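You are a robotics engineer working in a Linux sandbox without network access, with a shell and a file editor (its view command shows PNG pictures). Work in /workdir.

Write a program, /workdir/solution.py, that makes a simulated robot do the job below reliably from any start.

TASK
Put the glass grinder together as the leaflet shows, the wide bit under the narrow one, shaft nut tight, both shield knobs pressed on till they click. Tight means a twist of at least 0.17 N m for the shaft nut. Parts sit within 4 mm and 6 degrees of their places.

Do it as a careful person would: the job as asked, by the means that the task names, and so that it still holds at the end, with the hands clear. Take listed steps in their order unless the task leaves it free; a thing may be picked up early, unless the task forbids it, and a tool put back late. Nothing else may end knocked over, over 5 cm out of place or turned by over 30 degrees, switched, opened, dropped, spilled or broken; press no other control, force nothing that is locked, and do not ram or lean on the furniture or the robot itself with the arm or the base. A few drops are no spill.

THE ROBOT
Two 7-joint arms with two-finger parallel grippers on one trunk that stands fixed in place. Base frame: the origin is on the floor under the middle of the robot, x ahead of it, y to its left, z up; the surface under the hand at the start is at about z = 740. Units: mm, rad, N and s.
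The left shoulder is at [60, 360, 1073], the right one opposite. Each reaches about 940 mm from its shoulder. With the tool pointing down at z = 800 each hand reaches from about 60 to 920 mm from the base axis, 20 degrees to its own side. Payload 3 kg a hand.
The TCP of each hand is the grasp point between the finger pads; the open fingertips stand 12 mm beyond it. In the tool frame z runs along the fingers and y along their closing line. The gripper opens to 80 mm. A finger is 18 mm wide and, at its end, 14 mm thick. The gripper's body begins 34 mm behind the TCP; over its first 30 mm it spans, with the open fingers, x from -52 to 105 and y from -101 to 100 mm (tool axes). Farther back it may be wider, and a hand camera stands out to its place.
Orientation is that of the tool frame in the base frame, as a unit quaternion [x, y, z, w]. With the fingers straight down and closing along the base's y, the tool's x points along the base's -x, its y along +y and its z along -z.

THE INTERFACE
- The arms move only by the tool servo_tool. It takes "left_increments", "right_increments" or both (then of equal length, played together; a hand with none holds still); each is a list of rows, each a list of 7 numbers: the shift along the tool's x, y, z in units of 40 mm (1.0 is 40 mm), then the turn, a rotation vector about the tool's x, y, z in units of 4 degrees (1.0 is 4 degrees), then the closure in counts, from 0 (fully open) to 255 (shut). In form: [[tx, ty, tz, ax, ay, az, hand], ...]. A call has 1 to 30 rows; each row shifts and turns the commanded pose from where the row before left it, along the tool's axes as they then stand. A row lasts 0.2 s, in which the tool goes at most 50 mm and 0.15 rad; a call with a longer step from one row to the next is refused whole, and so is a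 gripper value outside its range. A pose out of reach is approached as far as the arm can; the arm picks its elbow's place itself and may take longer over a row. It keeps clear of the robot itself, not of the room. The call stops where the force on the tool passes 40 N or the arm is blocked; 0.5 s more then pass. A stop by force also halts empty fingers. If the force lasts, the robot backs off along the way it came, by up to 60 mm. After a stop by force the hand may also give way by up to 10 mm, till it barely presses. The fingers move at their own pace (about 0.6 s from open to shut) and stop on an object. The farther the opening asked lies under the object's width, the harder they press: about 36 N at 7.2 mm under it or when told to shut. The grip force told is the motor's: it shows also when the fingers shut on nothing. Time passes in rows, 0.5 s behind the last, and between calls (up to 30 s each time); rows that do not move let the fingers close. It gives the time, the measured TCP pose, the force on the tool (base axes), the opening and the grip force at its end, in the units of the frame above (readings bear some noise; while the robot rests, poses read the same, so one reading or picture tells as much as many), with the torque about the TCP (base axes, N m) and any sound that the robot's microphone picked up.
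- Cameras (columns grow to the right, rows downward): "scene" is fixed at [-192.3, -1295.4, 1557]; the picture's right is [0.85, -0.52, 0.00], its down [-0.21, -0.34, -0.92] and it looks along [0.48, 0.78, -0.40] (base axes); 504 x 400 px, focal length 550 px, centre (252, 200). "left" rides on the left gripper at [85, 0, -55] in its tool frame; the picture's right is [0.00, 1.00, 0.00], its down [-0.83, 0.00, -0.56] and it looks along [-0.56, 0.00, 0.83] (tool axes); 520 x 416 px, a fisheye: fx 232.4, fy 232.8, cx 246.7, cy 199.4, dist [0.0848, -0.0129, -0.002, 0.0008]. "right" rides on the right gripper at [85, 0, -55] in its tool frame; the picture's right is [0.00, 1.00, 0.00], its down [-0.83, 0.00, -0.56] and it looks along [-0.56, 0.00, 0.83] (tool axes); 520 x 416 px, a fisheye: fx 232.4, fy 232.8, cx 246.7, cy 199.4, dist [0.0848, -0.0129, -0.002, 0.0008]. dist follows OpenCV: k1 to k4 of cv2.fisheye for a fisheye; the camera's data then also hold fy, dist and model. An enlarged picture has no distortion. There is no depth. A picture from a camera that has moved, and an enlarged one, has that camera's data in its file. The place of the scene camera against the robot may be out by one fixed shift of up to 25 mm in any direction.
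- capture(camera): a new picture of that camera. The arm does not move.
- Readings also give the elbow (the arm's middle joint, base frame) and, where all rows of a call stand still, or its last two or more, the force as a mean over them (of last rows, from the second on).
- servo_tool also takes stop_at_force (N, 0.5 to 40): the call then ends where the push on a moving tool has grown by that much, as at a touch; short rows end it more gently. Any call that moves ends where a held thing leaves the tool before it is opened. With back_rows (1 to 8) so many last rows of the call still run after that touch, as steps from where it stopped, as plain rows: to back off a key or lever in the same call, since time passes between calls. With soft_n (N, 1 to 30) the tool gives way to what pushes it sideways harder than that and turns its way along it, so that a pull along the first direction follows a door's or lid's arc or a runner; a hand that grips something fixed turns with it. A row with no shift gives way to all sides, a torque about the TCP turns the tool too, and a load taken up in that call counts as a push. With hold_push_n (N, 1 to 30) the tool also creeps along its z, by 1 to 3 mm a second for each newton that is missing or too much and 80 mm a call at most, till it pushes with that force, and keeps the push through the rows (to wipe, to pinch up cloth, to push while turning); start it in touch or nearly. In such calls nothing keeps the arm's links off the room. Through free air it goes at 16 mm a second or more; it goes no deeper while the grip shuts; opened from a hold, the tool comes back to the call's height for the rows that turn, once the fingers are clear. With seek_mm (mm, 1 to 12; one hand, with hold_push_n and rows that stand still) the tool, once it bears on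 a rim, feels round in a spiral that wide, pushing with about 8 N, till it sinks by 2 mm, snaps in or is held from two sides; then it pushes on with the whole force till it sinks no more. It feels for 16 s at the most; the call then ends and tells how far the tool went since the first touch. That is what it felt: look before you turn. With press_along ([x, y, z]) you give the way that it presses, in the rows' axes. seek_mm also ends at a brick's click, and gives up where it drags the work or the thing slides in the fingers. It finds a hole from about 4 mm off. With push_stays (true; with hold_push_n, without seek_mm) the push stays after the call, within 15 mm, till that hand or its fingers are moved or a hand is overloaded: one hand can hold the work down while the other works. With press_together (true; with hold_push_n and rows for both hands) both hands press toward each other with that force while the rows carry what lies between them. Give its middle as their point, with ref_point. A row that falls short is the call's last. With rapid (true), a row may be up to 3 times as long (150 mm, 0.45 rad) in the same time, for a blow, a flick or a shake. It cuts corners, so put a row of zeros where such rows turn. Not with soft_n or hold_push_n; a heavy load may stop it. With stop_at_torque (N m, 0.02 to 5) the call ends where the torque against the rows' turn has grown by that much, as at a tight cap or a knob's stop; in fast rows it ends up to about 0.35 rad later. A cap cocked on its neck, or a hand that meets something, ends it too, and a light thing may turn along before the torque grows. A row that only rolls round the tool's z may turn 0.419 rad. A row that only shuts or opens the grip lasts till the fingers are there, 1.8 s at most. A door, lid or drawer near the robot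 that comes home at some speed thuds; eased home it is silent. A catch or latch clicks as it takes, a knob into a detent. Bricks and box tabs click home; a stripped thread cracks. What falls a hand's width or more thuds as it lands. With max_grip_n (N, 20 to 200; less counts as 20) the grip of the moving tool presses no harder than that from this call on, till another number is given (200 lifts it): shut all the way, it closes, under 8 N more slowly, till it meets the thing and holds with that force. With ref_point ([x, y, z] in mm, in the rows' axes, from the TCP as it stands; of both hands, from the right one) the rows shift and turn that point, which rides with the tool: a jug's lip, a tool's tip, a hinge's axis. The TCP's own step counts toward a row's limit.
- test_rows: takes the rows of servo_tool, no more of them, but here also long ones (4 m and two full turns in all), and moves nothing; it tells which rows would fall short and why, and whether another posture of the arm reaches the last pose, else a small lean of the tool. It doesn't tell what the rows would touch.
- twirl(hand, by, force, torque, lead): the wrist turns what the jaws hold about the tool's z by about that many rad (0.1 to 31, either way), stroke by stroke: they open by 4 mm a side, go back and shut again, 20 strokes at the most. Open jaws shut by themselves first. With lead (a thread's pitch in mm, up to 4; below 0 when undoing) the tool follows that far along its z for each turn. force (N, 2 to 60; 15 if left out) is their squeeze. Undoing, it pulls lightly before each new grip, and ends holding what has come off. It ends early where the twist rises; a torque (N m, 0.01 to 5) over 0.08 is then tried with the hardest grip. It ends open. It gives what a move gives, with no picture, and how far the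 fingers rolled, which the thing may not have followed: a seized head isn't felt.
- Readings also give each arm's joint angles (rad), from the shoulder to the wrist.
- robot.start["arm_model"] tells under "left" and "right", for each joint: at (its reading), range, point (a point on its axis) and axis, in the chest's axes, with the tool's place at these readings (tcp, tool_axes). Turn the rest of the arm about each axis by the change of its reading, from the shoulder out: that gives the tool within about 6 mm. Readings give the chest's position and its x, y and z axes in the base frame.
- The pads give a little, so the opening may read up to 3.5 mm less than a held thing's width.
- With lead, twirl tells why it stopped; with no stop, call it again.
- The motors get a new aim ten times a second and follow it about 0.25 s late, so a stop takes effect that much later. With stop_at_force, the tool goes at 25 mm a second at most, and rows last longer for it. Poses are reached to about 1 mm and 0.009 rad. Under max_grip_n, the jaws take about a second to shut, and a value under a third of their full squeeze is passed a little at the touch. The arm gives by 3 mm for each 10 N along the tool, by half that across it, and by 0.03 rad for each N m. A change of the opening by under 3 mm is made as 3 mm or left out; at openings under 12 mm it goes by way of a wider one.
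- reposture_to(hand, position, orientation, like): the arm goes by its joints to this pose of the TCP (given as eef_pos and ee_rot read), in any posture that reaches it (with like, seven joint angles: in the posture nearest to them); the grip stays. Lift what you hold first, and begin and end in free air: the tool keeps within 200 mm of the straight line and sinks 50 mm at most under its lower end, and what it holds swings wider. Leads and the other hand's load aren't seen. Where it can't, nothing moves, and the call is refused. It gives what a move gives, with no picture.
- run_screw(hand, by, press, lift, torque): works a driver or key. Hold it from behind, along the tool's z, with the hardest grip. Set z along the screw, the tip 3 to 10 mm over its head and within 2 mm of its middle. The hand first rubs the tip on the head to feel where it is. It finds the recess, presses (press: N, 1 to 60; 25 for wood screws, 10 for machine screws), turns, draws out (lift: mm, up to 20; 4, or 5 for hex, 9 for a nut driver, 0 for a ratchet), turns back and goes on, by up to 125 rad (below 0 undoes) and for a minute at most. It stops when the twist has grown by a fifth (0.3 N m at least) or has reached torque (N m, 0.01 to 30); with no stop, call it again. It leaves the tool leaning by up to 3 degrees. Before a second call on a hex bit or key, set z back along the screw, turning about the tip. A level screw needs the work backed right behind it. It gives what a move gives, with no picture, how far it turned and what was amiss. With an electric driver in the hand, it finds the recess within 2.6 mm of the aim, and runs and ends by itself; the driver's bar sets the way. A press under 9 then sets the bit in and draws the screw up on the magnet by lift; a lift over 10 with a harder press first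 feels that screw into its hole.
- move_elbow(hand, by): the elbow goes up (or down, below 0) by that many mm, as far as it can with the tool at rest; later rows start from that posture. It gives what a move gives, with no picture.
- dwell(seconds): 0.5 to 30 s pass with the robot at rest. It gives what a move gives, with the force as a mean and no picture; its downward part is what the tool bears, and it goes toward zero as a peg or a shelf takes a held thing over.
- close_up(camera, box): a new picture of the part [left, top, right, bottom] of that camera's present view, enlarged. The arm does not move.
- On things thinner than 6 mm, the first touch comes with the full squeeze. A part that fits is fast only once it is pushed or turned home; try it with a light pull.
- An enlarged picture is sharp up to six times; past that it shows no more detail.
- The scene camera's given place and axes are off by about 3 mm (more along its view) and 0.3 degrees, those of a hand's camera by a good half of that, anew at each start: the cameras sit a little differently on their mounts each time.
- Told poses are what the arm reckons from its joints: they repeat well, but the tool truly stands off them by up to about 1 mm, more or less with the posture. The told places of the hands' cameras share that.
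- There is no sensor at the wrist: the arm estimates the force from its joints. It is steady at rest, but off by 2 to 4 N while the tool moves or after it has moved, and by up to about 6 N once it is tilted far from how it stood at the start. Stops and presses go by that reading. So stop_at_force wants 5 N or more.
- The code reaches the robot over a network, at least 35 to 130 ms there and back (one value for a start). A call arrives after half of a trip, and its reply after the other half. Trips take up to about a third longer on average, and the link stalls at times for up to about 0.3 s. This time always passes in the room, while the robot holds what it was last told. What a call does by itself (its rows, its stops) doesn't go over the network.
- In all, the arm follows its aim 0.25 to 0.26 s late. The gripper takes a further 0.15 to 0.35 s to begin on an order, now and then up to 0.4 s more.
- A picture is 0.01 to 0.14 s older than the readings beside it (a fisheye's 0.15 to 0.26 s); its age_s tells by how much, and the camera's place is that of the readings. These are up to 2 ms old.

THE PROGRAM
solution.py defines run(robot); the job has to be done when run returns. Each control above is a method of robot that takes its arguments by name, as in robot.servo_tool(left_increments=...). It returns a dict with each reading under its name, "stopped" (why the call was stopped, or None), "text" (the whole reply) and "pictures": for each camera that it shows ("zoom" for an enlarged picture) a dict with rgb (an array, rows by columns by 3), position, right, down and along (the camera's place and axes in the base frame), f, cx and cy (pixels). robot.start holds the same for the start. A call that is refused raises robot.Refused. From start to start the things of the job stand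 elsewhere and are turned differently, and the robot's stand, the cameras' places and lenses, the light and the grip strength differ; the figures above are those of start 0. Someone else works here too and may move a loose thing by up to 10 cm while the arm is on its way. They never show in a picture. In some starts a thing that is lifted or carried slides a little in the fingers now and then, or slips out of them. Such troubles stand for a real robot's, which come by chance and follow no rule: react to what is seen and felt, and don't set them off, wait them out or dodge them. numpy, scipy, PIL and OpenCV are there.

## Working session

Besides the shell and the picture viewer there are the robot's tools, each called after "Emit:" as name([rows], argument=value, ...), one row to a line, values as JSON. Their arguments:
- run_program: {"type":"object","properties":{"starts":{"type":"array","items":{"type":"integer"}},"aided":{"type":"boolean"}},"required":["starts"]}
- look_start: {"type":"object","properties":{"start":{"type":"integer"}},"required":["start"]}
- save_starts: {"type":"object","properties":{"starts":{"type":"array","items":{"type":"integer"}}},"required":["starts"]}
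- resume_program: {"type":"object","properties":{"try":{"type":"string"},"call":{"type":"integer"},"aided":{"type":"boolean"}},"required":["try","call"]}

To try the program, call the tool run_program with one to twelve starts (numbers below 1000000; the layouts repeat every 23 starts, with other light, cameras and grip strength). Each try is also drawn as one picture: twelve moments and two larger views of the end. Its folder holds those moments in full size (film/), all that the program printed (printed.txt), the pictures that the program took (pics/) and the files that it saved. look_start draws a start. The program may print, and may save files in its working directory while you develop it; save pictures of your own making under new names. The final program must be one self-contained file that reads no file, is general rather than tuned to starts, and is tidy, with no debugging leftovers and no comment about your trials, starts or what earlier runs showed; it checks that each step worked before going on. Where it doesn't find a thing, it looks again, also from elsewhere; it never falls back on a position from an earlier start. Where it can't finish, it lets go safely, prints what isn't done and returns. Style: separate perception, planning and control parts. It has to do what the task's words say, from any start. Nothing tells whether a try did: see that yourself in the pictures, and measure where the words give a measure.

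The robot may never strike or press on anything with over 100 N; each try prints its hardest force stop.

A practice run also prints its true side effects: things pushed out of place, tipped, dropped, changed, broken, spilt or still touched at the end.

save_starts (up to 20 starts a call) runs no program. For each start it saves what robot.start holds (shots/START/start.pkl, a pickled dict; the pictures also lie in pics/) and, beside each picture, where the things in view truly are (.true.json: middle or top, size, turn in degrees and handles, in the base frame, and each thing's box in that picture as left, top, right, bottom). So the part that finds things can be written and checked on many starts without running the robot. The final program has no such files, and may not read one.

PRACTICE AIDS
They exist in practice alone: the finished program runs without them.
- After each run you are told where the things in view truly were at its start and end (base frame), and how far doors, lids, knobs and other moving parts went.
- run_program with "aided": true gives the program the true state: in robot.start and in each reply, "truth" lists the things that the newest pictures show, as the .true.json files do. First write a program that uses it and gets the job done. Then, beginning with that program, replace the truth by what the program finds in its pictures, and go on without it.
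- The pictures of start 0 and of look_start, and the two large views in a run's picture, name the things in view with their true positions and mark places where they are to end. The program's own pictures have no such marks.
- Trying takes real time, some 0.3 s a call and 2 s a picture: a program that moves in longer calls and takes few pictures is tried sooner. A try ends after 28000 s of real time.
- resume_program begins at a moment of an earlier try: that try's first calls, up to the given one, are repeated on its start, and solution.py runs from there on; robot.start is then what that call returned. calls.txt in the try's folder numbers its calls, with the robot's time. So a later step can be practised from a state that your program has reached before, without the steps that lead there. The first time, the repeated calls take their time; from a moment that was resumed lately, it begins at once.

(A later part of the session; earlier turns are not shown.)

```bash
cd /workdir; sed -n 25,232p src/parts.py
```

```text
def tray_shape():
    """What stands inside it is white on white, so those edges count for little."""
    shape = Shape(2.0).box((-90, 90), (-75, 75), (0, 3.7), 0.3, weight=0.3)
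    shape.turned([(0, 4), (11, 4), (11, 14), (7.2, 14), (7.2, 4)], weight=0.6, foot=0.2)
    for a in SIDES:
        shape.box((87 * a, 90.1 * a), (-75, 75), (4, 24), 0.6, foot=0)
        shape.box((-87, 87), (72 * a, 75.1 * a), (4, 24), 0.6, foot=0)
        for b in SIDES:
            shape.turned([(0, 4), (5.5, 4), (5.5, 24), (3, 24), (3, 29), (2.2, 29.8), (0, 29.8)], (68 * a, 52 * b), 0.25)
            shape.box((-15.4, 15.4), (22.8 * a + 8.8 * b, 22.8 * a + 11.4 * b), (4, 10), 1, 0.2)
            shape.box((12.9 * b, 15.4 * b), (22.8 * a - 8.8, 22.8 * a + 8.8), (4, 10), 1, 0.2)
    return shape


def grid_shape():
    """The rib runs along its +x edge, the notch is in its -x edge."""
    shape = Shape(2.0).box((-28.5, 40.5), (-75, 75), (0, 5), weight=0).box((40.5, 44.5), (-75, 75), (0, 17), 1)
    for z, normal, weight in ((0, -Z, 0.5), (5, Z, 1.0)):
        shape.line((-28.5, -35, z), (-28.5, 35, z), normal, -X, weight=weight)
        for a in SIDES:
            shape.line((-44.5, 75 * a, z), (40.5, 75 * a, z), normal, a * Y, weight=weight)
            shape.line((-44.5, 35 * a, z), (-28.5, 35 * a, z), normal, -a * Y, weight=weight)
            shape.line((-44.5, 35 * a, 0.8 * z), (-44.5, 75 * a, 0.8 * z), normal, -X, weight=weight)
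    for a in SIDES:
        shape.box((-44.5, -28.5), (35 * a, 75 * a), (0, 5), weight=0)
        shape.circle(3.5, 4, at=(23, 52 * a), weight=2).circle(3.25, 4, at=(-5, 52 * a), weight=2)
    return shape


def shield_shape():
    shape = Shape(2.5, is_clear=True).box((-120, 120), (-40, 40), (0, 3.7)).box((-30, 30), (-6, 6), (3.7, 20), 2)
    for a in SIDES:
        shape.circle(4, 3.7, at=(107 * a, 0))
    return shape


def ring_shape(radius, height, edge, bore, lead_in, bands=()):
    shape = Shape(1.2).turned([(bore, 0), (radius - edge, 0), (radius, edge), (radius, height - edge),
                               (radius - edge, height), (bore, height)], foot=1)
    for z, up in ((0, -1), (height, 1)):
        shape.circle(bore + lead_in, z, (0, up), (-1, 0), weight=0.7).circle(bore, z - up * lead_in, (0, up), (-1, 0))
    for z in bands:
        shape.circle(radius, z, (1, 0.01), (1, -0.01), weight=0.5)
    return shape


def knob_shape():
    shape = Shape(1.2).turned([(0, 0), (10, 0), (10, 12.6), (8, 14.6), (0, 14.6)], foot=1)
    return shape.circle(3.2, 0, (0, -1), (-1, 0), weight=2)


def block_shape(x, y, z, rounding):
    return Shape(1.5).box((-x / 2, x / 2), (-y / 2, y / 2), (0, z), rounding, foot=1)


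def fence_shape():
    shape = Shape(1.5).box((-55, 55), (-6, 6), (7, 24), 1, foot=1)
    for a in SIDES:
        shape.turned([(0, 0), (2.75, 0), (2.75, 7), (0, 7)], (40 * a, 0))
    return shape


def post_shape():
    return Shape(1.5).turned([(0, 0), (6, 0), (6, 112), (9, 112), (9, 116), (3, 116), (3, 127.2), (2.2, 128), (0, 128)])


def board_shape():
    """Origin between the two cups for the posts."""
    shape = Shape(3.0).box((-150, 29.7), (-52.3, 177.3), (0, 14), 1.7)
    for a in SIDES:
        shape.turned([(0, 14), (11, 14), (11, 32), (7.4, 32), (7.4, 14)], (0, 27.5 * a))
        shape.box((-20, 20), (108.8 + 24.8 * a, 108.8 + 32.7 * a), (14, 25), 1)
    return shape


def rack_shape():
    shape = Shape(2.5).box((-50, 50), (-66.8, 66.8), (0, 12), 1.5)
    for slot, a in itertools.product((-45, 0, 45), SIDES):
        shape.box((-42, 42), (slot + 2.1 * a, slot + 8 * a), (12, 28), 0.5)
    return shape


@functools.lru_cache(None)
def hand_shape(opening):
    """The gripper in the tool's frame, with its camera and the wrist behind it."""
    shape = Shape(3.0)
    for a in SIDES:
        for half, inner, outer, zs in ((9, 0, 14, (-6, 12)), (10, 4, 21, (-16, -6)), (10.5, 9, 26.5, (-34, -16))):
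            shape.box((-half, half), (a * (opening / 2 + inner), a * (opening / 2 + outer)), zs, weight=0)
    for xs, half, zs in (((-21, 21), 101, (-52, -34)), ((-26, 26), 104, (-75, -52)), ((-33, 33), 104, (-115, -75)),
                         ((-52, -24), 18, (-82, -45)), ((71, 106), 14, (-82, -48)), ((26, 80), 6, (-98, -64)),
                         ((-47, 47), 90, (-160, -112))):
        shape.box(xs, (-half, half), zs, weight=0)
    return shape.turned([(0, -260), (50, -260), (50, -160), (0, -160)], weight=0)


def pads_shapes(opening):
    """The black pads as plain blocks, and those of their edges that the hand's camera sees sharply."""
    blocks, edges = Shape(1.0), Shape(1.0)
    for a in SIDES:
        blocks.box((-8.8, 8.8), (a * (opening / 2 + 0.7), a * (opening / 2 + 9.5)), (-5.6, 9.25), foot=1)
        for ends in (((8.8, 9.5, -4.5), (8.8, 9.5, 7.3)), ((8.8, 2, 9.25), (8.8, 8.3, 9.25)), ((-8.8, 1.5, -5.6), (-8.8, 6, -5.6))):
            edges.line(*(ends + Y * opening / 2) * (1, a, 1), X, -Z)
    edges.skin = blocks.skin
    return blocks, edges


@dataclass(eq=False)
class Pinch:
    """Two faces by which a part can be held.

    Its frame closes along y; half is its extent along x and z; the part is wider by bulge on the fingers' way there.
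    """
    pose: np.ndarray
    width: float
    half: tuple
    cost: float = 0.0
    bulge: float = 0.0

    def about(self, rotation):
        """A turn in its frame, as a turn in the part's."""
        return self.pose @ rotation @ inverse(self.pose)


@dataclass(eq=False)
class Kind:
    """What is known about one sort of thing.

    Twins are turns that leave it the same, lies the ways it can rest; bears tells that things can lie on it, coloured
    how much of its rim shows its colour, squeeze by how many mm the fingers close on it if it is soft, and wobble by
    how many degrees it may lean about its x where it stands. A slim one shows only its edge to the hand that holds it.
    """
    name: str
    shape: Shape
    colour: str
    twins: list = field(default_factory=lambda: [np.eye(4)])
    lies: list = field(default_factory=lambda: [np.eye(4)])
    pinches: list = field(default_factory=list)
    is_round: bool = False
    is_slim: bool = False
    bears: bool = False
    coloured: float = 0.6
    squeeze: float = math.inf
    wobble: float = 0.4

    @property
    def is_soft(self):
        return math.isfinite(self.squeeze)

    @property
    def can_be_set_down(self):
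        return self.shape.radius < 30

    def about_centre(self, rotation):
        return shift(*self.shape.centre) @ rotation @ shift(*-self.shape.centre)

    def symmetries(self):
        spins = [turn(Z, angle) for angle in range(0, 360, 15 if self.is_round else 360)]
        return np.array([self.about_centre(spin @ twin) for twin in self.twins for spin in spins])

    def gap(self, a, b):
        """Distance and angle between two poses, as far as they can be told apart."""
        distance = length(carry(a, self.shape.centre) - carry(b, self.shape.centre))
        if self.is_round:
            return distance, min(angle_between((a @ twin)[:3, 2], b[:3, 2]) for twin in self.twins)
        return distance, min(gap(a @ twin, b)[1] for twin in self.twins)

    def resting(self, rotation, x, y, z):
        """Its pose with the given turn, its middle over (x, y) and its lowest point at z."""
        middle = carry(rotation, self.shape.centre)
        return moved(rotation, (x - middle[0], y - middle[1], z - carry(rotation, self.shape.corners)[:, 2].min()))


ROUND_ABOUT, OVER, ON_BACK, ON_END = turn(Z, 180), turn(X, 180), turn(X, 90), turn(Y, 90)
BOX_TWINS = [SAME, ROUND_ABOUT, OVER, turn(Y, 180)]
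ACROSS = turn(Z, 90)


def round_kind(name, shape, colour, twins, lies, **rest):
    width, _, height = shape.bounds[1] - shape.bounds[0]
    middle = shift(0, 0, height / 2)
    pinches = [Pinch(middle, round(width + 0.2), (0, height / 2 - 0.5)),
               Pinch(middle @ ON_BACK, height, (0.4 * width, 0.4 * width), 1.0)]
    return Kind(name, shape, colour, twins, lies, pinches, True, **rest)


def block_kind(name, colour, x, y, z, rounding, lies=(SAME, ON_BACK, ON_END), **rest):
    middle = shift(0, 0, z / 2)
    pinches = [Pinch(middle, y, (x / 2, z / 2)), Pinch(middle @ ACROSS, x, (y / 2, z / 2)),
               Pinch(middle @ ON_BACK, z, (x / 2, y / 2))]
    return Kind(name, block_shape(x, y, z, rounding), colour, BOX_TWINS, lies,
                [pinch for pinch in pinches if pinch.width < 70], **rest)


LEAFLET = Kind("leaflet", Shape(6).box((0, 4), (-210, 210), (5, 302), foot=1), "white", lies=[turn(Y, 30)])
HOUSING = Kind("housing", housing_shape(), "teal", bears=True, pinches=[
    Pinch(shift(0, 0, 122) @ turn(Z, yaw), 8, (0, 26)) for yaw in range(0, 180, 30)])
BOARD = Kind("board", board_shape(), "wood", bears=True)
RACK = Kind("rack", rack_shape(), "wood", [SAME, ROUND_ABOUT], bears=True)
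TRAY = Kind("water tray", tray_shape(), "white", [SAME, ROUND_ABOUT], bears=True, coloured=0.4, pinches=[
    Pinch(shift(0, 73.5, 14), 3, (60, 10)), Pinch(shift(88.5, 0, 14) @ ACROSS, 3, (45, 10))])
GRID = Kind("work grid", grid_shape(), "grey", bears=True, pinches=[Pinch(shift(42.5, 0, 11) @ ACROSS, 4, (75, 6))])
SHIELD = Kind("eye shield", shield_shape(), "grey", [SAME, ROUND_ABOUT], bears=True, pinches=[
    Pinch(shift(0, 0, 12), 12, (30, 8)), Pinch(shift(0, 0, 12) @ ACROSS, 60, (6, 8), 1.5)])
SEAL = round_kind("shaft seal", ring_shape(12, 8, 0.9, 4.15, 0.1), "red", [SAME, OVER], [SAME, ON_BACK], squeeze=3.0)
WIDE_BIT = round_kind("wide bit", ring_shape(12.55, 25, 0.5, 4.2, 1, (4, 21)), "brass", [SAME, OVER], [SAME, ON_BACK])
NARROW_BIT = round_kind("narrow bit", ring_shape(8.5, 20, 0.5, 4.2, 1, (7, 13)), "brass", [SAME, OVER], [SAME, ON_BACK])
```

```bash
cd /workdir; cat src/survey.py src/space.py
```

```text
from vision import *

# ======================================================================
# PERCEPTION: what stands where on the table
# ======================================================================

SURE, LIKELY, DOUBTFUL = 0.6, 0.42, 0.3
GIVE = 0.3


class Scene:
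    """The things found so far, the fixed obstacles, and the part of the table top that things may stand on."""

    def __init__(self):
        self.things, self.fixtures = [], []
        self.low, self.high = np.array([240.0, -560.0]), np.array([1200.0, 1000.0])

    def add(self, kind, pose):
        self.things.append(Thing(kind, pose))
        return self.things[-1]

    def of_kind(self, kind):
        return [thing for thing in self.things if thing.kind is kind]

    def bodies(self, *left_out):
        return [thing.body for thing in self.things if thing not in left_out]

    def floors(self, points, *left_out):
        """The height of the top on which something would lie at each point."""
        heights = np.full(len(points), TABLE)
        for thing in self.things:
            if thing.kind.bears and thing not in left_out:
                low, high = thing.kind.shape.boxes[0]
                x, y = (points[:, :2] - thing.pose[:2, 3]).dot(thing.pose[:2, :2]).T
                over = (x > low[0]) & (x < high[0]) & (y > low[1]) & (y < high[1])
                heights[over] = np.maximum(heights[over], carry(thing.pose, (0, 0, high[2]))[2])
        return heights

    def cells(self, step):
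        ticks = [np.arange(low, high, step) for low, high in zip(self.low, self.high)]
        return np.stack([*np.meshgrid(*ticks, indexing="ij"), np.full([len(t) for t in ticks], TABLE)], -1)

    def pieces(self, floors):
        """The corners of the convex pieces of all things, but for the bases of some that serve as floors."""
        return [carry(thing.pose, thing.kind.shape.pieces[thing in floors:]) for thing in self.things]


def votes(points, colour, views, pieces):
    """For each of a sheet of points: the share of the pictures with a free sight of it that show the colour there."""
    coloured, seen = np.zeros((2, *points.shape[:2]), np.float32)
    points = points.astype(np.float32)
    for view in views:
        free = view.uncovered(pieces)
        x, y, depth = cv2.split(cv2.transform(points, inverse(view.pose)[:3]))
        zoom = np.float32(view.focal) / np.maximum(depth, 1)
        columns, rows = x * zoom + np.float32(view.middle[0]), y * zoom + np.float32(view.middle[1])
        coloured += cv2.remap(view.mask(colour) * free, columns, rows, cv2.INTER_LINEAR)
        seen += cv2.remap(free, columns, rows, cv2.INTER_LINEAR)
    return coloured / (seen + 0.5)


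def find_walls(scene, views):
    """Bounds the table by where its colour ends, and stands walls at its far and left edges."""
    cells = scene.cells(8.0)
    top = votes(cells, "table", views, []) > 0.4
    for axis in (0, 1):
        ticks = np.moveaxis(cells[..., axis], axis, 0)[:, 0][top.sum(1 - axis) >= 12]
        scene.high[axis] = ticks.max()
    stand_walls(scene)


def stand_walls(scene):
    far, left = scene.high
    for xs, ys, zs in (((far, far + 200), (-1500, left + 200), (0, 2500)), ((-500, far), (left, left + 200), (0, 2500)),
                       ((240, far), (-1500, left), (TABLE - 200, TABLE))):
        scene.fixtures.append((Shape(400).box(xs, ys, zs, weight=0), SAME))


def find_leaflet(scene, views):
    """The pose of the leaflet, which stands facing the robot, and how well the pictures agree."""
    found = [(None, 0.0)]
    for spot in likely_spots(scene, LEAFLET, views, 130, ())[:3]:
        near = [view for view in views if view.shows(view.project(spot + ring(12) * 170)).any()]
        poses = [LEAFLET.resting(turn(Z, yaw) @ LEAFLET.lies[0], *spot[:2], TABLE + 4.5) for yaw in range(-12, 13, 2)]
        found.append(search(LEAFLET, poses, patch(130, 6, X, Y), near, [], 6, belief((15, 15, 2), (0.1, 0.5, 5)), 4))
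    return max(found, key=lambda pair: pair[1])


def leaflet_stand(leaflet):
    """A body that fills the room under the leaflet."""
    stand = Shape(20)
    for height in range(50, 251, 50):
        stand.box((0.58 * height + 6, 200), (-170, 170), (0, height), weight=0)
    return stand, flat_pose(*leaflet.pose[:2, 3], TABLE, heading(leaflet.pose[:3, 1]) - 90)


def likely_spots(scene, kind, views, rise, floors):
    """Where the colour of a thing gathers in about its size, rise above the table or a floor; the likeliest first."""
    size = min(kind.shape.radius / 3, np.sort(np.ptp(kind.shape.bounds, axis=0))[1] / 2)
    step = min(10.0, max(3.5, size / 3))
    cells = scene.cells(step)
    others = [thing for thing in scene.things if thing not in floors]
    cells[..., 2] = scene.floors(cells.reshape(-1, 3), *others).reshape(cells.shape[:2]) + rise
    shares = votes(cells, kind.colour, views, scene.pieces(floors))
    blobs = cv2.GaussianBlur(shares, (0, 0), size / step) - 0.7 * cv2.GaussianBlur(shares, (0, 0), 3 * size / step)
    reach = 2 * round(2 * size / step) + 1
    peaks = (blobs == cv2.dilate(blobs, np.ones((reach, reach)))) & (blobs > max(0.015, 0.15 * blobs.max()))
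    return cells[peaks][np.argsort(-blobs[peaks])]


def best_views(views, spot, radius, blockers, count):
    """The pictures that show most of a ball, and largest."""
    probes = spot + ring(8) * radius * 0.7
    views = sorted((view for view in views if view.shows(view.project(spot))), key=lambda view: -view.scale(spot))[:8]
    merits = [view.unhidden(probes, view.in_the_way(blockers, spot, radius)).mean() ** 2 * view.scale(spot) for view in views]
    return [views[k] for k in np.argsort(merits)[::-1][:count] if merits[k] > 0.2 * max(merits)]


def find_lying(scene, kind, spot, within, views, tilt=0.4):
    """The pose in which a thing best rests near a spot, and how well the pictures agree with it."""
    step = round(max(1.2 + kind.shape.radius / 35, within / 8), 1)
    floors = [TABLE]
    if kind.shape.radius < 80:
        floors = np.unique(scene.floors(spot + patch(within, within / 2, X, Y)).round())
    poses = [kind.resting(lie, *spot[:2], floor) for lie in lying_turns(kind, step) for floor in floors]
    tilt = max(tilt, kind.wobble)
    return search(kind, poses, patch(within, step, X, Y), views, scene.bodies(), step, belief((15, 15, 1.2), (tilt, tilt, 20)), 3)


def find_tumbled(scene, kind, guess, views):
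    """Like find_lying, near a first guess, for a thing that may lean on something."""
    step = round(2 + kind.shape.radius / 25, 1)
    swing = min(20.0, math.degrees(2 * step / kind.shape.radius))
    longest = np.argmax(np.ptp(kind.shape.bounds, axis=0))
    lies = sorted(lying_turns(kind, 1.3 * step), key=lambda lie: -abs(lie[:3, longest] @ guess[:3, longest]))
    tilts = [SAME] + [turn(axis, swing * k) for k in (1, 2) for axis in ring(5 * k)]
    centre = carry(guess, kind.shape.centre)
    poses = [shift(*centre) @ tilt @ lie @ shift(*-kind.shape.centre) for lie in lies[:16] for tilt in tilts]
    return search(kind, poses, patch(4 * step, step, X, Y, Z), views, scene.bodies(), step, FREE, 6)


def refit(kind, pose, views, blockers, trust):
    """A pose fitted anew from close by, and how well the pictures agree with it."""
    pose = fit(kind.shape, pose, views, blockers, trust, (2.5, 2.0, 1.5, 1.0, 0.8, 0.7))
    return pose, agreement(kind, pose, views, blockers)


def find_near(kind, pose, views, blockers, offsets):
    """The pose of a standing thing, or else a much better one at one of some offsets; and how well the pictures agree."""
    trust = belief((2, 2, 0.7), (kind.wobble, 0.4, 3) if kind.wobble > 1 else (0.4, 0.4, 3),
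                   pose[:3, :3] if kind.wobble > 1 else np.eye(3), pose[:3, 3] - carry(pose, kind.shape.centre))
    kept = refit(kind, pose, views, blockers, trust)
    leans = sorted(np.arange(-(kind.wobble // 1), kind.wobble), key=abs)
    other = search(kind, [pose @ turn(X, lean) for lean in leans], offsets, views, blockers, 1.2, trust, 3)
    return other if other[1] > kept[1] + 0.05 else kept


def find_level(kind, guess, reach, swing, views, blockers):
    """The pose of a thing that stands on the table within some mm and degrees of a guess, and how well the pictures agree."""
    step = max(1.5, reach / 22)
    guesses = [levelled(guess, TABLE) @ turn(Z, yaw) for yaw in sorted(np.arange(-swing, swing + 1, step / 1.5 + 0.5), key=abs)]
    return search(kind, guesses, patch(reach, step, X, Y), views, blockers, step, LEVEL, 3)


def refit_group(scene, members, views, start, trust):
    """Fits a thing to pictures along with the others that ride on it, and moves them all; tells how well they agree."""
    own = {thing: inverse(members[0].pose) @ thing.pose for thing in members}
    firm = [thing for thing in members if thing.kind.wobble < 1]
    base = fit(members[0].kind.shape, start, views, scene.bodies(*firm), trust, (3, 2.5, 2, 1.5, 1, 0.8, 0.7),
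               [(thing.kind.shape, own[thing]) for thing in firm[1:]])
    for thing in members:
        thing.pose = base @ own[thing]
    return max(agreement(thing.kind, thing.pose, views, scene.bodies(thing)) for thing in firm)


def find_held(kind, width, hold, views, blockers):
    """The pose of a part between the pads, where it may have slid or swung; the first picture is the holder's own."""
    tool = views[0].tool
    if kind.is_soft:
        kind = replace(kind, shape=kind.shape.squashed(hold[1, :3], min(1.0, (views[0].opening + GIVE) / width)))
    axes, pivot = tool[:3, :3], -tool[:3, :3] @ carry(hold, kind.shape.centre)
    is_edge_on = kind.is_slim and views[-1].camera is views[0].camera
    if is_edge_on or sum(Tracing(kind.shape, tool @ hold, view, blockers).share for view in views) < 0.25:
        return refit(kind, tool @ hold, views, blockers, belief((0.02, 0.4, 0.02), (1.0, 0.01, 1.0), axes, pivot))[0]
    kept = refit(kind, tool @ hold, views, blockers, belief((1.0, 0.4, 0.6), (1.0, 1.5, 1.0), axes, pivot))
    swing = min(8.0, math.degrees(3 / kind.shape.radius))
    guesses = [tool @ turn(Y, swing * k) @ hold for k in sorted(range(-6, 7), key=abs)]
    slid = search(kind, guesses, patch(10, 1.2, axes[:, 0], axes[:, 2]), views, blockers, 1.2,
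                  belief((5, 0.4, 5), (1.5, 10, 1.5), axes, pivot), 3)
    return (slid if slid[1] > kept[1] + 0.08 else kept)[0]


def find_seated(step, seat, views, blockers):
    """The pose of a part in its seat or on the way into it, and how well the pictures agree."""
    kind, lean = step.kind, max(step.kind.wobble, 2.0 if step.kind.shape.radius < 100 else 1.0)
    trust = belief((1, 1, 0.7), (lean, lean, 1))
    home = refit(kind, seat, views, blockers, trust)
    heights = np.arange(0, step.entry + 2, 1.0)[:, None] * Z
    proud = search(kind, [seat], heights, views, blockers, 1.2, trust, 3)
    return proud if proud[1] > home[1] + 0.05 else home


def collides(scene, kind, pose, depth):
    """Would the thing be sunk so many mm into another one there?"""
    centre = carry(pose, kind.shape.centre)
    return any(clearance(kind.shape, pose, *thing.body, 1.0) < -depth or length(centre - thing.centre) < 10
               for thing in scene.things)


def find_candidates(scene, kind, views, rise, floors=()):
    """Poses in which wide pictures may show a thing, with their agreement; the likeliest first."""
    doubtful = []
    for spot in likely_spots(scene, kind, views, rise, floors)[:8 if kind.shape.radius < 30 else 6]:
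        near = best_views(views, spot, kind.shape.radius, scene.bodies(), 3)
        if near:
            found = find_lying(scene, kind, spot, 6 + 0.4 * kind.shape.radius, near, 2.0)
            if collides(scene, kind, found[0], 7):
                continue
            if found[1] > LIKELY:
                yield found
            else:
                doubtful.append(found)
    yield from sorted(doubtful, key=lambda found: -found[1])
from kin import *

# ======================================================================
# PLANNING: free space, paths and viewpoints
# ======================================================================

LINK_RADIUS = 60.0
LINK = Shape(15.0).turned([(0, -50), (LINK_RADIUS, -50), (LINK_RADIUS, 50), (0, 50)], weight=0)
FULL_STRETCH = 712.0
CRUISING = 50.0
MAP_CORNER, MAP_CELL, MAP_SIZE = np.array([200.0, -700.0]), 2.0, (520, 880)


def parking_pose(arm):
    return tool_pose((420, 480 * arm.side, 1100))


def arm_bodies(arm, tool, joints, opening):
    return [(hand_shape(round(opening)), tool)] + [(LINK, shift(*ball)) for ball in arm.kinematics.links(joints)]


@functools.lru_cache(60)
def relief(shape, *numbers):
    """The window of the height map that a body covers, and its heights there; the numbers are its pose."""
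    pose = np.reshape(numbers, (4, 4))
    middle, half = shape.extent(pose)[:, :2]
    window = tuple(map(slice, *(np.clip((middle + side * half - MAP_CORNER) // MAP_CELL + (side > 0), 0, MAP_SIZE).astype(int)
                                for side in SIDES)))
    cells = (np.moveaxis(np.mgrid[window], 0, -1) + 0.5) * MAP_CELL + MAP_CORNER
    return window, np.array([shape.tops(pose, np.pad(row, ((0, 0), (0, 1)))) for row in cells], np.float32).reshape(cells.shape[:2])


class Space:
    """Tells how much room a body or an arm has among obstacles."""

    def __init__(self, bodies):
        self.bodies = list(bodies)
        self.middles, self.halves = np.stack([shape.extent(pose) for shape, pose in self.bodies], 1)

    def above_table(self):
        return Space(itertools.compress(self.bodies, self.middles[:, 2] > TABLE))

    def nearby(self, middle, half, margin):
        """The obstacles that may lie within a margin of an upright box, the nearest first."""
        gaps = (abs(self.middles - middle) - self.halves - half).max(1)
        return [self.bodies[k] for k in np.argsort(gaps)[:(gaps < margin).sum()]]

    def room(self, shape, pose, cap, least=-np.inf):
        """The gap to the nearest obstacle, up to cap; it gives up once that is under least."""
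        for body in self.nearby(*shape.extent(pose), cap):
            cap = clearance(shape, pose, *body, cap)
            if cap < least:
                break
        return cap

    def distance(self, points, cap):
        bodies = self.nearby((points.max(0) + points.min(0)) / 2, np.ptp(points, axis=0) / 2, cap)
        distances = (shape.distance(carry(inverse(pose), points), cap) for shape, pose in bodies)
        return functools.reduce(np.minimum, distances, np.full(len(points), cap))

    def heights(self):
        heights = np.zeros(MAP_SIZE, np.float32)
        for shape, pose in self.bodies:
            window, tops = relief(shape, *pose.ravel())
            heights[window] = np.maximum(heights[window], tops)
        return heights

    def is_under(self, shape, poses):
        """A quick, rough test for many poses of a body: do the obstacles stay below it?"""
        left = np.arange(len(poses))
        for stride in (97, 23, 5):
            points, kept = shape.skin[::stride].T, [left[:0]]
            for batch in np.array_split(left, len(left) * points.size // 300000 + 1):
                x, y, z = (poses[batch, :3, :3] @ points + poses[batch, :3, 3:]).swapaxes(0, 1)
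                cells = [((values - low) / MAP_CELL).astype(int) for values, low in zip((x, y), MAP_CORNER)]
                kept.append(batch[(self.heights.take(cells[0] * MAP_SIZE[1] + cells[1], mode="clip") < z).all(1)])
            left = np.concatenate(kept)
        return np.isin(np.arange(len(poses)), left)

    def link_room(self, arm, joints):
        return self.distance(arm.kinematics.links(joints), 2 * LINK_RADIUS).min() - LINK_RADIUS


def reach_cost(arm, tools):
    """A first price for poses of the hand by their lean, a low camera and the arm's stretch; infinite out of reach."""
    lean = np.degrees(np.arccos(np.clip(-tools[..., 2, 2], -1, 1)))
    stretch = arm.kinematics.stretch(tools)
    cost = (lean / 45) ** 2 + 2.5 * np.minimum(tools[..., 2, 0], 0) ** 2 + np.maximum(0, (stretch - FULL_STRETCH + 50) / 50) ** 2
    return np.where((stretch < FULL_STRETCH) & (lean < 100), cost, np.inf)


def joint_cost(spare):
    return np.where(spare > 0.12, 2 * np.maximum(0, 1 - spare / 0.6) ** 2, np.inf)


def withdrawn(arm, pose, offset):
    """A pose of the hand shifted, and drawn toward the shoulder where that would take it out of reach."""
    most = max(FULL_STRETCH - 12, arm.kinematics.stretch(pose))
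    inward = unit((arm.kinematics.shoulder - pose[:3, 3]) * (1, 1, 0))
    pose = moved(pose, offset)
    return moved(pose, inward * max(0.0, 1.1 * (arm.kinematics.stretch(pose) - most)))


def climb(arm, pose, height):
    """Poses from a given one up to a height."""
    rise = max(height - pose[2, 3], 0.5)
    return [withdrawn(arm, pose, Z * part) for part in np.linspace(0, rise, math.ceil((rise - 1) / 20) + 1)]


def find_path(arm, target, space):
    """A way for a hand and its load: the legs of poses up and across, and the one down to the target; or None."""
    start = arm.pose
    shapes = [(hand_shape(round(arm.opening)), SAME)] + ([(arm.load.kind.shape, arm.hold)] if arm.load else [])
    corners = np.vstack([carry(own, shape.corners) for shape, own in shapes])

    def is_free(poses, margin, at_ends=np.inf):
        for pose in poses[len(poses) // 2::-1] + poses[len(poses) // 2 + 1:]:
            least = min(margin, at_ends + min(length((pose - end)[:2, 3]) for end in (start, target)) / 6)
            if any(space.room(shape, pose @ own, least, least) < least for shape, own in shapes):
                return False
        return True

    def is_high(poses):
        return all(carry(pose, corners)[:, 2].min() > TABLE + CRUISING for pose in poses)

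    def is_in_reach(poses):
        postures, spare = arm.kinematics.track(arm.joints, poses)
        return spare > 0.03 and all(space.link_room(arm, joints) > 0 for joints in postures[1::2])

    if arm.kinematics.solve([target])[1][0] < 0:
        return None
    is_short = gap(start, target)[0] < 40 and gap(start, target)[1] < 15
    lowest = min(start[2, 3], target[2, 3])
    middle = np.array([520.0, 250.0 * arm.side, 1050.0])
    detours = [[]] + [[tool_pose(middle, yaw * arm.side)] for yaw in (-60, -130, 10)]
    for at_ends, detour, rise in [*itertools.product([22], detours, (0, 25, 55, 90, 130, 180, 240, 310)),
                                  *itertools.product([4], detours, (180, 130, 90, 240, 55, 25))]:
        up, down = climb(arm, start, lowest + rise), climb(arm, target, lowest + rise)[::-1]
        stops, up, down = [up[-1], *detour, down[0]], up[1:], down[1:]
        for long_ways in itertools.product((False, True), repeat=len(stops) - 1):
            across = [sweep(a, b, long_way) for a, b, long_way in zip(stops, stops[1:], long_ways)]
            way = sum(across, [])
            if ((is_free(way, 2) if is_short else is_high(way) and is_free(stops[:1] + way, 22, at_ends))
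                    and is_free(up[1:] + down[:-1], 0) and is_in_reach(up[1::2] + way + down[::-2][::-1])):
                return [up, *across], down
    return None


def find_viewpoint(arms, centre, radius, space, blockers, earlier):
    """An arm and a pose from which its camera sees a ball well, and from another side than the earlier eyes."""
    probes = centre + np.vstack([ring(6) * radius * 0.5, Z * 0])
    options = []
    for arm in arms:
        for farther, lean, yaw in itertools.product((1.0, 1.4, 2.0), (-22, 0, 18), range(0, 360, 20)):
            tool = tool_pose((0, 0, 0), yaw, lean)
            camera = tool @ arm.camera.mount
            eye = centre - camera[:3, 2] * (165 + 1.1 * radius) * farther
            tool = moved(tool, eye - camera[:3, 3])
            alike = sum(max(0.0, 1 - angle_between(eye - centre, other - centre) / 55) ** 2 for other in earlier)
            distance, angle = gap(arm.pose, tool)
            cost = reach_cost(arm, tool) + 1.5 * (farther - 1) + 8 * alike + distance / 700 + angle / 300
            options.append((float(cost), arm, tool, eye))
    best = (np.inf, None, None)
    for cost, arm, tool, eye in sorted(options, key=lambda option: option[0]):
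        if cost >= best[0]:
            break
        hidden = np.zeros(len(probes), bool)
        for shape, pose in blockers:
            hidden |= shape.hides(carry(inverse(pose), probes), carry(inverse(pose), eye))
        cost += 8 * hidden.mean()
        if cost >= best[0] or space.room(hand_shape(round(arm.opening)), tool, 28, 27) < 27:
            continue
        (joints,), (spare,) = arm.kinematics.solve([tool])
        cost += joint_cost(spare)
        if cost < best[0] and space.link_room(arm, joints) > 15:
            best = (cost, arm, tool)
    return best[1:]
```

```bash
cd /workdir; cat src/vision.py
```

```text
from parts import *

# ======================================================================
# PERCEPTION: pictures, and fitting known shapes to them
# ======================================================================

NOMINAL_MOUNT = shift(85, 0, -55) @ turn(Y, -34.25) @ turn(Z, 90)
TABLE_TINT = np.array([1.0, 0.685, 0.54])
# Ranges of hue (degrees) and saturation after white balance.
COLOURS = {"table": (13, 25, 0.29, 0.64), "red": (-20, 11.5, 0.6, 2), "orange": (11.5, 27, 0.63, 2),
           "yellow": (29, 65, 0.65, 2), "brass": (22, 58, 0.64, 2), "wood": (24.5, 48, 0.36, 0.8),
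           "blue": (202, 255, 0.3, 2), "teal": (140, 202, 0.25, 2), "grey": (-99, 400, -1, 0.28)}
LEVELS = np.arange(256, dtype=np.float32)
PLAY_DOWN_SHADE = np.eye(3) - 0.4 / 3


def ramp(values, middle, width):
    return np.clip((values - middle) / width + 0.5, 0, 1)


def sample(image, pixels):
    """An image's values at an array of (column, row) points."""
    flat = pixels.reshape(len(pixels), -1, 2).astype(np.float32)
    return cv2.remap(image, flat, None, cv2.INTER_LINEAR).reshape(pixels.shape[:-1] + image.shape[2:])


def tones(rgb):
    """A picture in log channels, with brightness played down against colour."""
    return cv2.transform(cv2.LUT(rgb, np.log(LEVELS + 20)), PLAY_DOWN_SHADE)


def gradients(image):
    return cv2.Scharr(image, -1, 1, 0, scale=1 / 32), cv2.Scharr(image, -1, 0, 1, scale=1 / 32)


class Camera:
    """A hand's camera: its lens, its place on the tool and its white balance."""

    def __init__(self, picture):
        self.matrix = np.array([[picture["f"], 0, picture["cx"]], [0, picture["fy"], picture["cy"]], [0, 0, 1]])
        self.distortion = np.array(picture["dist"], float)
        self.size = np.array(picture["rgb"].shape[1::-1])
        self.mount = NOMINAL_MOUNT.copy()
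        self.gain = np.ones(3)

    def boxes(self, tool, points):
        """Square parts of the fisheye picture that show the points between them; its last rows show the palm."""
        local = carry(inverse(tool @ self.mount), points)
        flat = local[:, :2] / np.maximum(local[:, 2:], 1.0)
        pixels = cv2.fisheye.distortPoints(flat[None], self.matrix, self.distortion)[0]
        free = self.size[0], min(self.size[1], self.matrix[1, 2] + 0.72 * self.matrix[1, 1])
        low, high = np.clip([pixels.min(0) - 15, pixels.max(0) + 15], 0, free)
        half = np.clip(max(high - low) / 2, 54, 150)
        ticks = [(a + half, b - half) if b - a > 2 * half + 60 else ((a + b) / 2,) for a, b in zip(low, high)]
        middles = np.clip(list(itertools.product(*ticks)), half, np.subtract(free, half))
        return [[int(value) for value in (*(middle - half), *(middle + half))] for middle in middles]

    def balance(self, views):
        """Sets the white balance by the table top."""
        pixels = np.vstack([view.rgb[::8, ::8].reshape(-1, 3) for view in views]).astype(np.float32)
        hue, saturation, _ = cv2.cvtColor(pixels[None], cv2.COLOR_RGB2HSV)[0].T
        table = pixels[(hue < 26) & (saturation > 0.3) & (saturation < 0.7)]
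        gain = TABLE_TINT / np.median(table / table[:, :1], axis=0)
        self.gain = gain / gain.max()


class View:
    """An enlarged picture, with the pose and the opening of the hand that took it."""

    def __init__(self, picture, position, opening, camera):
        axes = Rotation.from_matrix(np.stack([picture["right"], picture["down"], picture["along"]], 1)).as_matrix()
        self.tool = frame(axes @ NOMINAL_MOUNT[:3, :3].T, position)
        self.opening, self.hand = opening, (hand_shape(round(opening)), self.tool)
        self.camera, self.rgb = camera, np.ascontiguousarray(picture["rgb"], np.uint8)
        self.focal, self.middle = picture["f"], np.array([picture["cx"], picture["cy"]]) - 0.5
        self.size = np.array(self.rgb.shape[1::-1])

    @property
    def pose(self):
        return self.tool @ self.camera.mount

    @property
    def eye(self):
        return self.pose[:3, 3]

    def project(self, points):
        local = carry(inverse(self.pose), points)
        return local[..., :2] / np.maximum(local[..., 2:], 1.0) * self.focal + self.middle

    def shows(self, pixels, border=4):
        return (np.minimum(pixels, self.size - 1 - pixels) > border).all(-1)

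    def scale(self, point):
        """Pixels to the millimetre at a point."""
        return self.focal / max(carry(inverse(self.pose), point)[2], 1.0)

    @functools.lru_cache(5)
    def slopes(self):
        """Gradients of the tones along the columns and along the rows."""
        return gradients(cv2.GaussianBlur(tones(self.rgb), (0, 0), 0.9))

    @functools.lru_cache(5)
    def mask(self, colour):
        """How much each pixel has the named colour, from 0 to 1."""
        image = cv2.transform(cv2.GaussianBlur(self.rgb, (0, 0), 0.7), np.diag(self.camera.gain))
        hue, saturation, value = cv2.split(cv2.cvtColor(image, cv2.COLOR_RGB2HSV_FULL))
        hues, depths = (LEVELS * 360 / 256 + 40) % 360 - 40, LEVELS / 255
        lights = LEVELS / float(np.median(value[::8, ::8]) + 5)
        if colour == "black":
            dim = cv2.LUT(value, ramp(-lights, -0.95, 0.3)) * cv2.LUT(saturation, ramp(-depths, -0.3, 0.1))
            return np.maximum(cv2.LUT(value, ramp(-lights, -0.3, 0.15)), dim)
        if colour == "white":
            return cv2.LUT(value, ramp(lights, 0.85, 0.3)) * cv2.LUT(saturation, ramp(-depths, -0.22, 0.08))
        low, high, pale, deep = COLOURS[colour]
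        return (cv2.LUT(hue, ramp(hues, low, 3) * ramp(-hues, -high, 3)) * cv2.LUT(value, ramp(depths, 0.07, 0.06))
                * cv2.LUT(saturation, ramp(depths, pale, 0.08) * ramp(-depths, -deep, 0.08)))

    def uncovered(self, pieces):
        """A mask of the pixels that show neither the fingers nor any of some convex pieces, given by their corners."""
        mask = np.ones(self.rgb.shape[:2], np.float32)
        pieces = np.vstack([carry(self.tool, self.hand[0].pieces[:6]), *pieces])
        ahead = (carry(inverse(self.pose), pieces)[..., 2] > 10).all(1)
        for corners in np.clip(self.project(pieces[ahead]), -4000, 4000).round().astype(np.int32):
            cv2.fillConvexPoly(mask, cv2.convexHull(corners), 0.0)
        return mask

    def in_the_way(self, blockers, centre, radius):
        """Those of the bodies, and the hand itself, that may hide a ball."""
        way, found = self.eye - centre, [self.hand]
        for shape, pose in blockers:
            offset = carry(pose, shape.centre) - centre
            if length(offset - way * min(max(offset @ way / (way @ way), 0), 1)) < shape.radius + radius and not shape.is_clear:
                found.append((shape, pose))
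        return found

    def unhidden(self, points, blockers):
        free, eye = self.shows(self.project(points)), self.eye
        for shape, pose in blockers:
            own = inverse(pose)
            free[free] = ~shape.hides(carry(own, points[free]), carry(own, eye), 1.0)
        return free

    def outline(self, shape, pose, blockers, most):
        """A body's edges as seen here: points, outward ways, weights, which are contours; and the share in sight."""
        edges = shape.edges[self.shows(self.project(carry(pose, shape.edges[:, :3])))]
        some = edges[::math.ceil(len(edges) / (2.5 * most)) | 1]
        points, outward, weights, contour = shape.outline(some, carry(inverse(pose), self.eye))
        points, outward = carry(pose, points), outward @ pose[:3, :3].T
        free = self.unhidden(points, blockers)
        share = weights[free].sum() / (weights.sum() + 1e-9) * len(edges) / len(shape.edges)
        return points[free], outward[free], weights[free], contour[free], share

    def normals(self, points, outward):
        """Where edges lie in the picture, their outward normals there, and how these shift as the edges move."""
        pose = self.pose
        local, out = (points - pose[:3, 3]) @ pose[:3, :3], outward @ pose[:3, :3]
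        normals = unit(out[:, :2])
        flat = local[:, :2] / local[:, 2:]
        pull = np.column_stack([normals, -(normals * flat).sum(1)]) * self.focal / local[:, 2:]
        return flat * self.focal + self.middle, normals, pull @ pose[:3, :3].T

    def nearest_edges(self, pixels, normals, reach):
        """For each pixel: how far along its normal the likeliest edge lies, and how much that edge stands out."""
        side = 5
        steps = np.arange(-reach - side, reach + side + 1, dtype=np.float32)
        normals, pixels = normals.astype(np.float32), pixels.astype(np.float32)
        probes = pixels[:, None] + steps[:, None] * normals[:, None]
        aside = (normals[:, ::-1] * np.float32([-2, 2]))[:, None]
        columns, rows = (sample(slope, probes - aside) + sample(slope, probes) + sample(slope, probes + aside)
                         for slope in self.slopes())
        cosine, sine = normals[:, None, :1] / 3, normals[:, None, 1:] / 3
        across, along = (np.sqrt(np.einsum("ijk,ijk->ij", slope, slope))
                         for slope in (columns * cosine + rows * sine, rows * cosine - columns * sine))
        inner = across[:, side:-side]
        strength = inner - np.minimum(across[:, :-2 * side], across[:, 2 * side:])
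        peaks = ((inner >= across[:, side - 1:-side - 1]) & (inner > across[:, side + 1:1 - side])
                 & (inner > 2 * along[:, side:-side]) & (strength > 0.008))
        merit = np.sqrt(peaks * strength) * np.exp(-0.5 * (steps[side:-side] / (0.6 * reach)) ** 2)
        index, best = np.arange(len(pixels)), merit.argmax(1)
        before, peak, after = (across[index, best + side + k] for k in (-1, 0, 1))
        offsets = steps[best + side] + np.clip(0.5 * (before - after) / (before - 2 * peak + after - 1e-9), -0.5, 0.5)
        return offsets, (strength * peaks)[index, best]

    def responses(self, colour, centre, radius, step):
        """Maps around a ball for a search in steps: edges in 8 ways, the colour's slope, their corner and scale."""
        scale, middle = self.scale(centre), self.project(centre)
        half = 1.5 * radius * scale + 10
        left, top = np.clip(middle - half, 0, self.size - 24).astype(int)
        right, bottom = np.clip(middle + half, (left + 24, top + 24), self.size).astype(int)
        factor = min(1.0, 1.5 / (step * scale))
        image, mask = (cv2.resize(whole, None, fx=factor, fy=factor, interpolation=cv2.INTER_AREA) for whole in
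                       (tones(self.rgb[top:bottom, left:right]), self.mask(colour)[top:bottom, left:right]))
        columns, rows = gradients(cv2.GaussianBlur(image, (0, 0), 0.7))
        xx, xy, yy = (np.einsum("ijk,ijk->ij", a, b) for a, b in ((columns, columns), (columns, rows), (rows, rows)))
        energy = [np.sqrt(abs(xx + yy + (xx - yy) * math.cos(k * math.pi / 4) + 2 * xy * math.sin(k * math.pi / 4)) / 2)
                  for k in range(8)]
        edges = [np.maximum(energy[k] - 1.5 * energy[(k + 4) % 8], 0) for k in range(8)]
        blur = max(0.6, 0.6 * step * scale * factor)
        edges = np.array([cv2.GaussianBlur(edge / (edge + 0.045), (0, 0), blur) for edge in edges])
        return edges, gradients(cv2.GaussianBlur(mask, (0, 0), 1.3 * blur) * 3.3 * blur), (left, top), factor


def balanced(weights, normals):
    """Weights that sum to 1, in which the few edges that run across the rest count for more."""
    spread = normals.T @ (normals * weights[:, None]) / weights.sum() + 0.08 * np.eye(2)
    weights = weights * (normals @ np.linalg.inv(spread) * normals).sum(1)
    return weights / weights.sum()


class Tracing:
    """A body's edges as one picture should show them, kept in the body's frame while its pose is fitted."""

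    def __init__(self, shape, pose, view, blockers):
        self.view, self.radius = view, shape.radius
        hiding = view.in_the_way(blockers, carry(pose, shape.centre), shape.radius)
        points, outward, self.weights, self.contour, self.share = view.outline(shape, pose, hiding, 150 + 2 * shape.radius)
        self.points, self.outward = carry(inverse(pose), points), outward @ pose[:3, :3]
        self.scale = view.scale(carry(pose, shape.centre))

    def __bool__(self):
        return len(self.points) >= 4

    def terms(self, pose, reach):
        """What the picture says about a pose: edge points, their shift per mm, their misses (mm) and weights."""
        points = carry(pose, self.points)
        pixels, normals, pull = self.view.normals(points, self.outward @ pose[:3, :3].T)
        span = max(2, round(reach * self.scale))
        offsets, strength = self.view.nearest_edges(pixels, normals, span)
        # The samples of one picture share their errors, so together they count for a few only.
        worth = min(1.0, (8 + self.radius / 4) / self.weights.sum()) / (0.1 + 0.25 / self.scale) ** 2
        weights = worth * self.weights * strength / (strength + 0.025) / (1 + (offsets / (0.35 * span)) ** 2)
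        return points, pull / self.scale, offsets / self.scale, weights


def belief(shifts, turns, axes=np.eye(3), pivot=(0, 0, 0)):
    """The information matrix of a pose that is known to so many mm and degrees along the given axes.

    The shifts are those of a pivot, which is given from the body's middle.
    """
    basis = np.kron(np.eye(2), axes)
    basis[3:, :3] = np.cross(np.eye(3), pivot) @ axes
    return basis @ np.diag(1 / np.array([*shifts, *np.radians(turns)]) ** 2) @ basis.T


FREE = belief((15, 15, 15), (20, 20, 20))
LEVEL = belief((15, 15, 0.7), (0.1, 0.1, 20))


def deviation(pose, reference, centre):
    turned = cv2.Rodrigues(pose[:3, :3] @ reference[:3, :3].T)[0][:, 0]
    return np.hstack([carry(pose, centre) - carry(reference, centre), turned])


def fit(shape, start, views, blockers, trust, reaches, riders=()):
    """Moves a body from a first guess till its edges meet those in the pictures; reaches are in mm.

    Riders are further bodies, with their poses in the first one's frame, that move with it.
    """
    pose, traced, group = start, None, [(shape, SAME), *riders]
    for reach in reaches:
        if traced is None or gap(pose, traced)[0] > 2.5 or gap(pose, traced)[1] > 1.5:
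            traced, bodies = pose, [(member, pose @ own) for member, own in group]
            tracings = [(Tracing(*body, view, [*blockers, *bodies[:k], *bodies[k + 1:]]), group[k][1])
                        for view in views for k, body in enumerate(bodies)]
        centre = carry(pose, shape.centre)
        normal, right = trust.copy(), -trust @ deviation(pose, start, shape.centre)
        for tracing, own in tracings:
            if tracing:
                points, pull, misses, weights = tracing.terms(pose @ own, reach)
                rows = np.hstack([pull, cross(points - centre, pull)])
                normal += rows.T @ (rows * weights[:, None])
                right += rows.T @ (weights * misses)
        pose = nudged(pose, np.linalg.solve(normal, right), centre)
    return pose


def agreement(kind, pose, views, blockers):
    """How well the pictures bear out a pose, from 0 to 1, by its edges and by its colour ending at them."""
    met, coloured, seen, rim = 0.0, 0.0, 0.0, 0.0
    for view in views:
        tracing = Tracing(kind.shape, pose, view, blockers)
        if not tracing:
            continue
        pixels, normals, _ = view.normals(carry(pose, tracing.points), tracing.outward @ pose[:3, :3].T)
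        slack = 0.6 + 0.3 * tracing.scale
        offsets, strength = view.nearest_edges(pixels, normals, max(2, round(2 * slack)))
        weights = tracing.share * balanced(tracing.weights, normals)
        met += weights @ (ramp(strength, 0.018, 0.02) * np.exp(-0.5 * (offsets / slack) ** 2))
        inside, outside = (sample(view.mask(kind.colour), pixels + side * normals * (tracing.scale + 1)) for side in SIDES)
        coloured += (weights * tracing.contour) @ (inside * (1 - 0.7 * outside))
        seen, rim = seen + tracing.share, rim + weights @ tracing.contour
    colour = (coloured / (rim + 1e-9) + 0.01) / (kind.coloured + 0.01)
    return met / max(seen, 0.35 * len(views)) * (0.3 + 0.7 * min(1.0, colour))


def scan(kind, poses, offsets, views, blockers, step):
    """A coarse score for each of the poses at each of the offsets."""
    scores, seen = np.zeros((len(poses), len(offsets))), np.zeros((len(poses), 1))
    centre, reach = carry(poses[0], kind.shape.centre), np.linalg.norm(offsets, axis=1).max()
    for view in views:
        edges, slopes, corner, factor = view.responses(kind.colour, centre, kind.shape.radius + reach, step)
        height, width = edges.shape[1:]
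        hiding = view.in_the_way(blockers, centre, kind.shape.radius)
        own = inverse(view.pose)
        moves = (own[:3, :3] @ offsets.T).astype(np.float32)[:, :, None]
        focal, (left, top) = np.float32(view.focal * factor), np.float32((view.middle + 0.5 - corner) * factor)
        for k, pose in enumerate(poses):
            points, outward, weights, contour, share = view.outline(kind.shape, pose, hiding, 50 + kind.shape.radius / 2)
            if len(points) < 4:
                continue
            normals = view.normals(points, outward)[1].astype(np.float32)
            ways = np.round(np.arctan2(normals[:, 1], normals[:, 0]) * 8 / math.pi).astype(np.int32) % 8
            x, y, z = carry(own, points).T.astype(np.float32)[:, None] + moves
            cell = (np.clip(y / z * focal + top, 0, height - 1).astype(np.int32) * width
                    + np.clip(x / z * focal + left, 0, width - 1).astype(np.int32))
            fall = np.clip(-slopes[0].take(cell) * normals[:, 0] - slopes[1].take(cell) * normals[:, 1], -0.3, 1.0)
            weights = balanced(weights, normals).astype(np.float32)
            scores[k] += share * (edges.take(cell + ways * height * width) @ weights + 0.7 * fall @ (weights * contour))
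            seen[k] += share
    return scores / np.maximum(seen, 0.35 * len(views))


def patch(radius, step, *axes):
    """Offsets that fill a disc or a ball spanned by the axes."""
    ticks = np.arange(-math.ceil(radius / step), math.ceil(radius / step) + 1) * step
    grid = np.array(list(itertools.product(ticks, repeat=len(axes))))
    return grid[np.linalg.norm(grid, axis=1) <= radius + step / 2] @ np.array(axes)


def search(kind, poses, offsets, views, blockers, step, trust, tries):
    """The best of the poses and offsets, fitted to the pictures, and its agreement."""
    scores = scan(kind, poses, offsets, views, blockers, step)
    tried, best = [], (0.0, poses[0])
    for flat_index in np.argsort(-scores, axis=None)[:200]:
        k, j = divmod(flat_index, len(offsets))
        guess = moved(poses[k], offsets[j])
        apart = [kind.gap(guess, other) for other in tried]
        if any(distance < 2.2 * step and math.radians(angle) * kind.shape.radius < 3 * step for distance, angle in apart):
            continue
        if len(tried) == tries or (tried and scores[k, j] < 0.7 * scores.max()):
            break
        tried.append(guess)
        pose = fit(kind.shape, guess, views, blockers, trust, np.geomspace(1.5 * step, 0.7, 6))
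        best = max(best, (agreement(kind, pose, views, blockers), pose), key=lambda found: found[0])
    return best[1], best[0]


def camera_shift(view):
    """How far a camera sits off its place on the tool, going by where its picture shows the pads."""
    blocks, edges = pads_shapes(view.opening)
    trust = belief((4, 4, 4), (0.05, 0.05, 0.05), view.tool[:3, :3], view.eye - carry(view.tool, blocks.centre))
    view.hand = (edges, view.tool)
    rough, _ = search(Kind("pads", blocks, "black"), [view.tool], patch(8, 0.7, X, Y, Z), [view], [], 0.7, trust, 6)
    seen = fit(edges, rough, [view], [], trust, (1.0, 0.7, 0.5, 0.5))
    return carry(inverse(seen), view.eye) - view.camera.mount[:3, 3]


@functools.lru_cache(None)
def lying_turns(kind, step):
    """The turns in which a thing can rest on a level top, so close that its rim moves by about two steps."""
    count = 4 * math.ceil(2 * math.pi * kind.shape.radius / (2 * step) / 4)
    turns = []
    for lie in kind.lies:
        kept = []
        for yaw in np.arange(count) * 360 / count:
            pose = turn(Z, yaw) @ lie
            if kept and kind.gap(pose, kept[0])[1] < 1.0:
                break
            kept.append(pose)
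        turns += kept
    return turns
```

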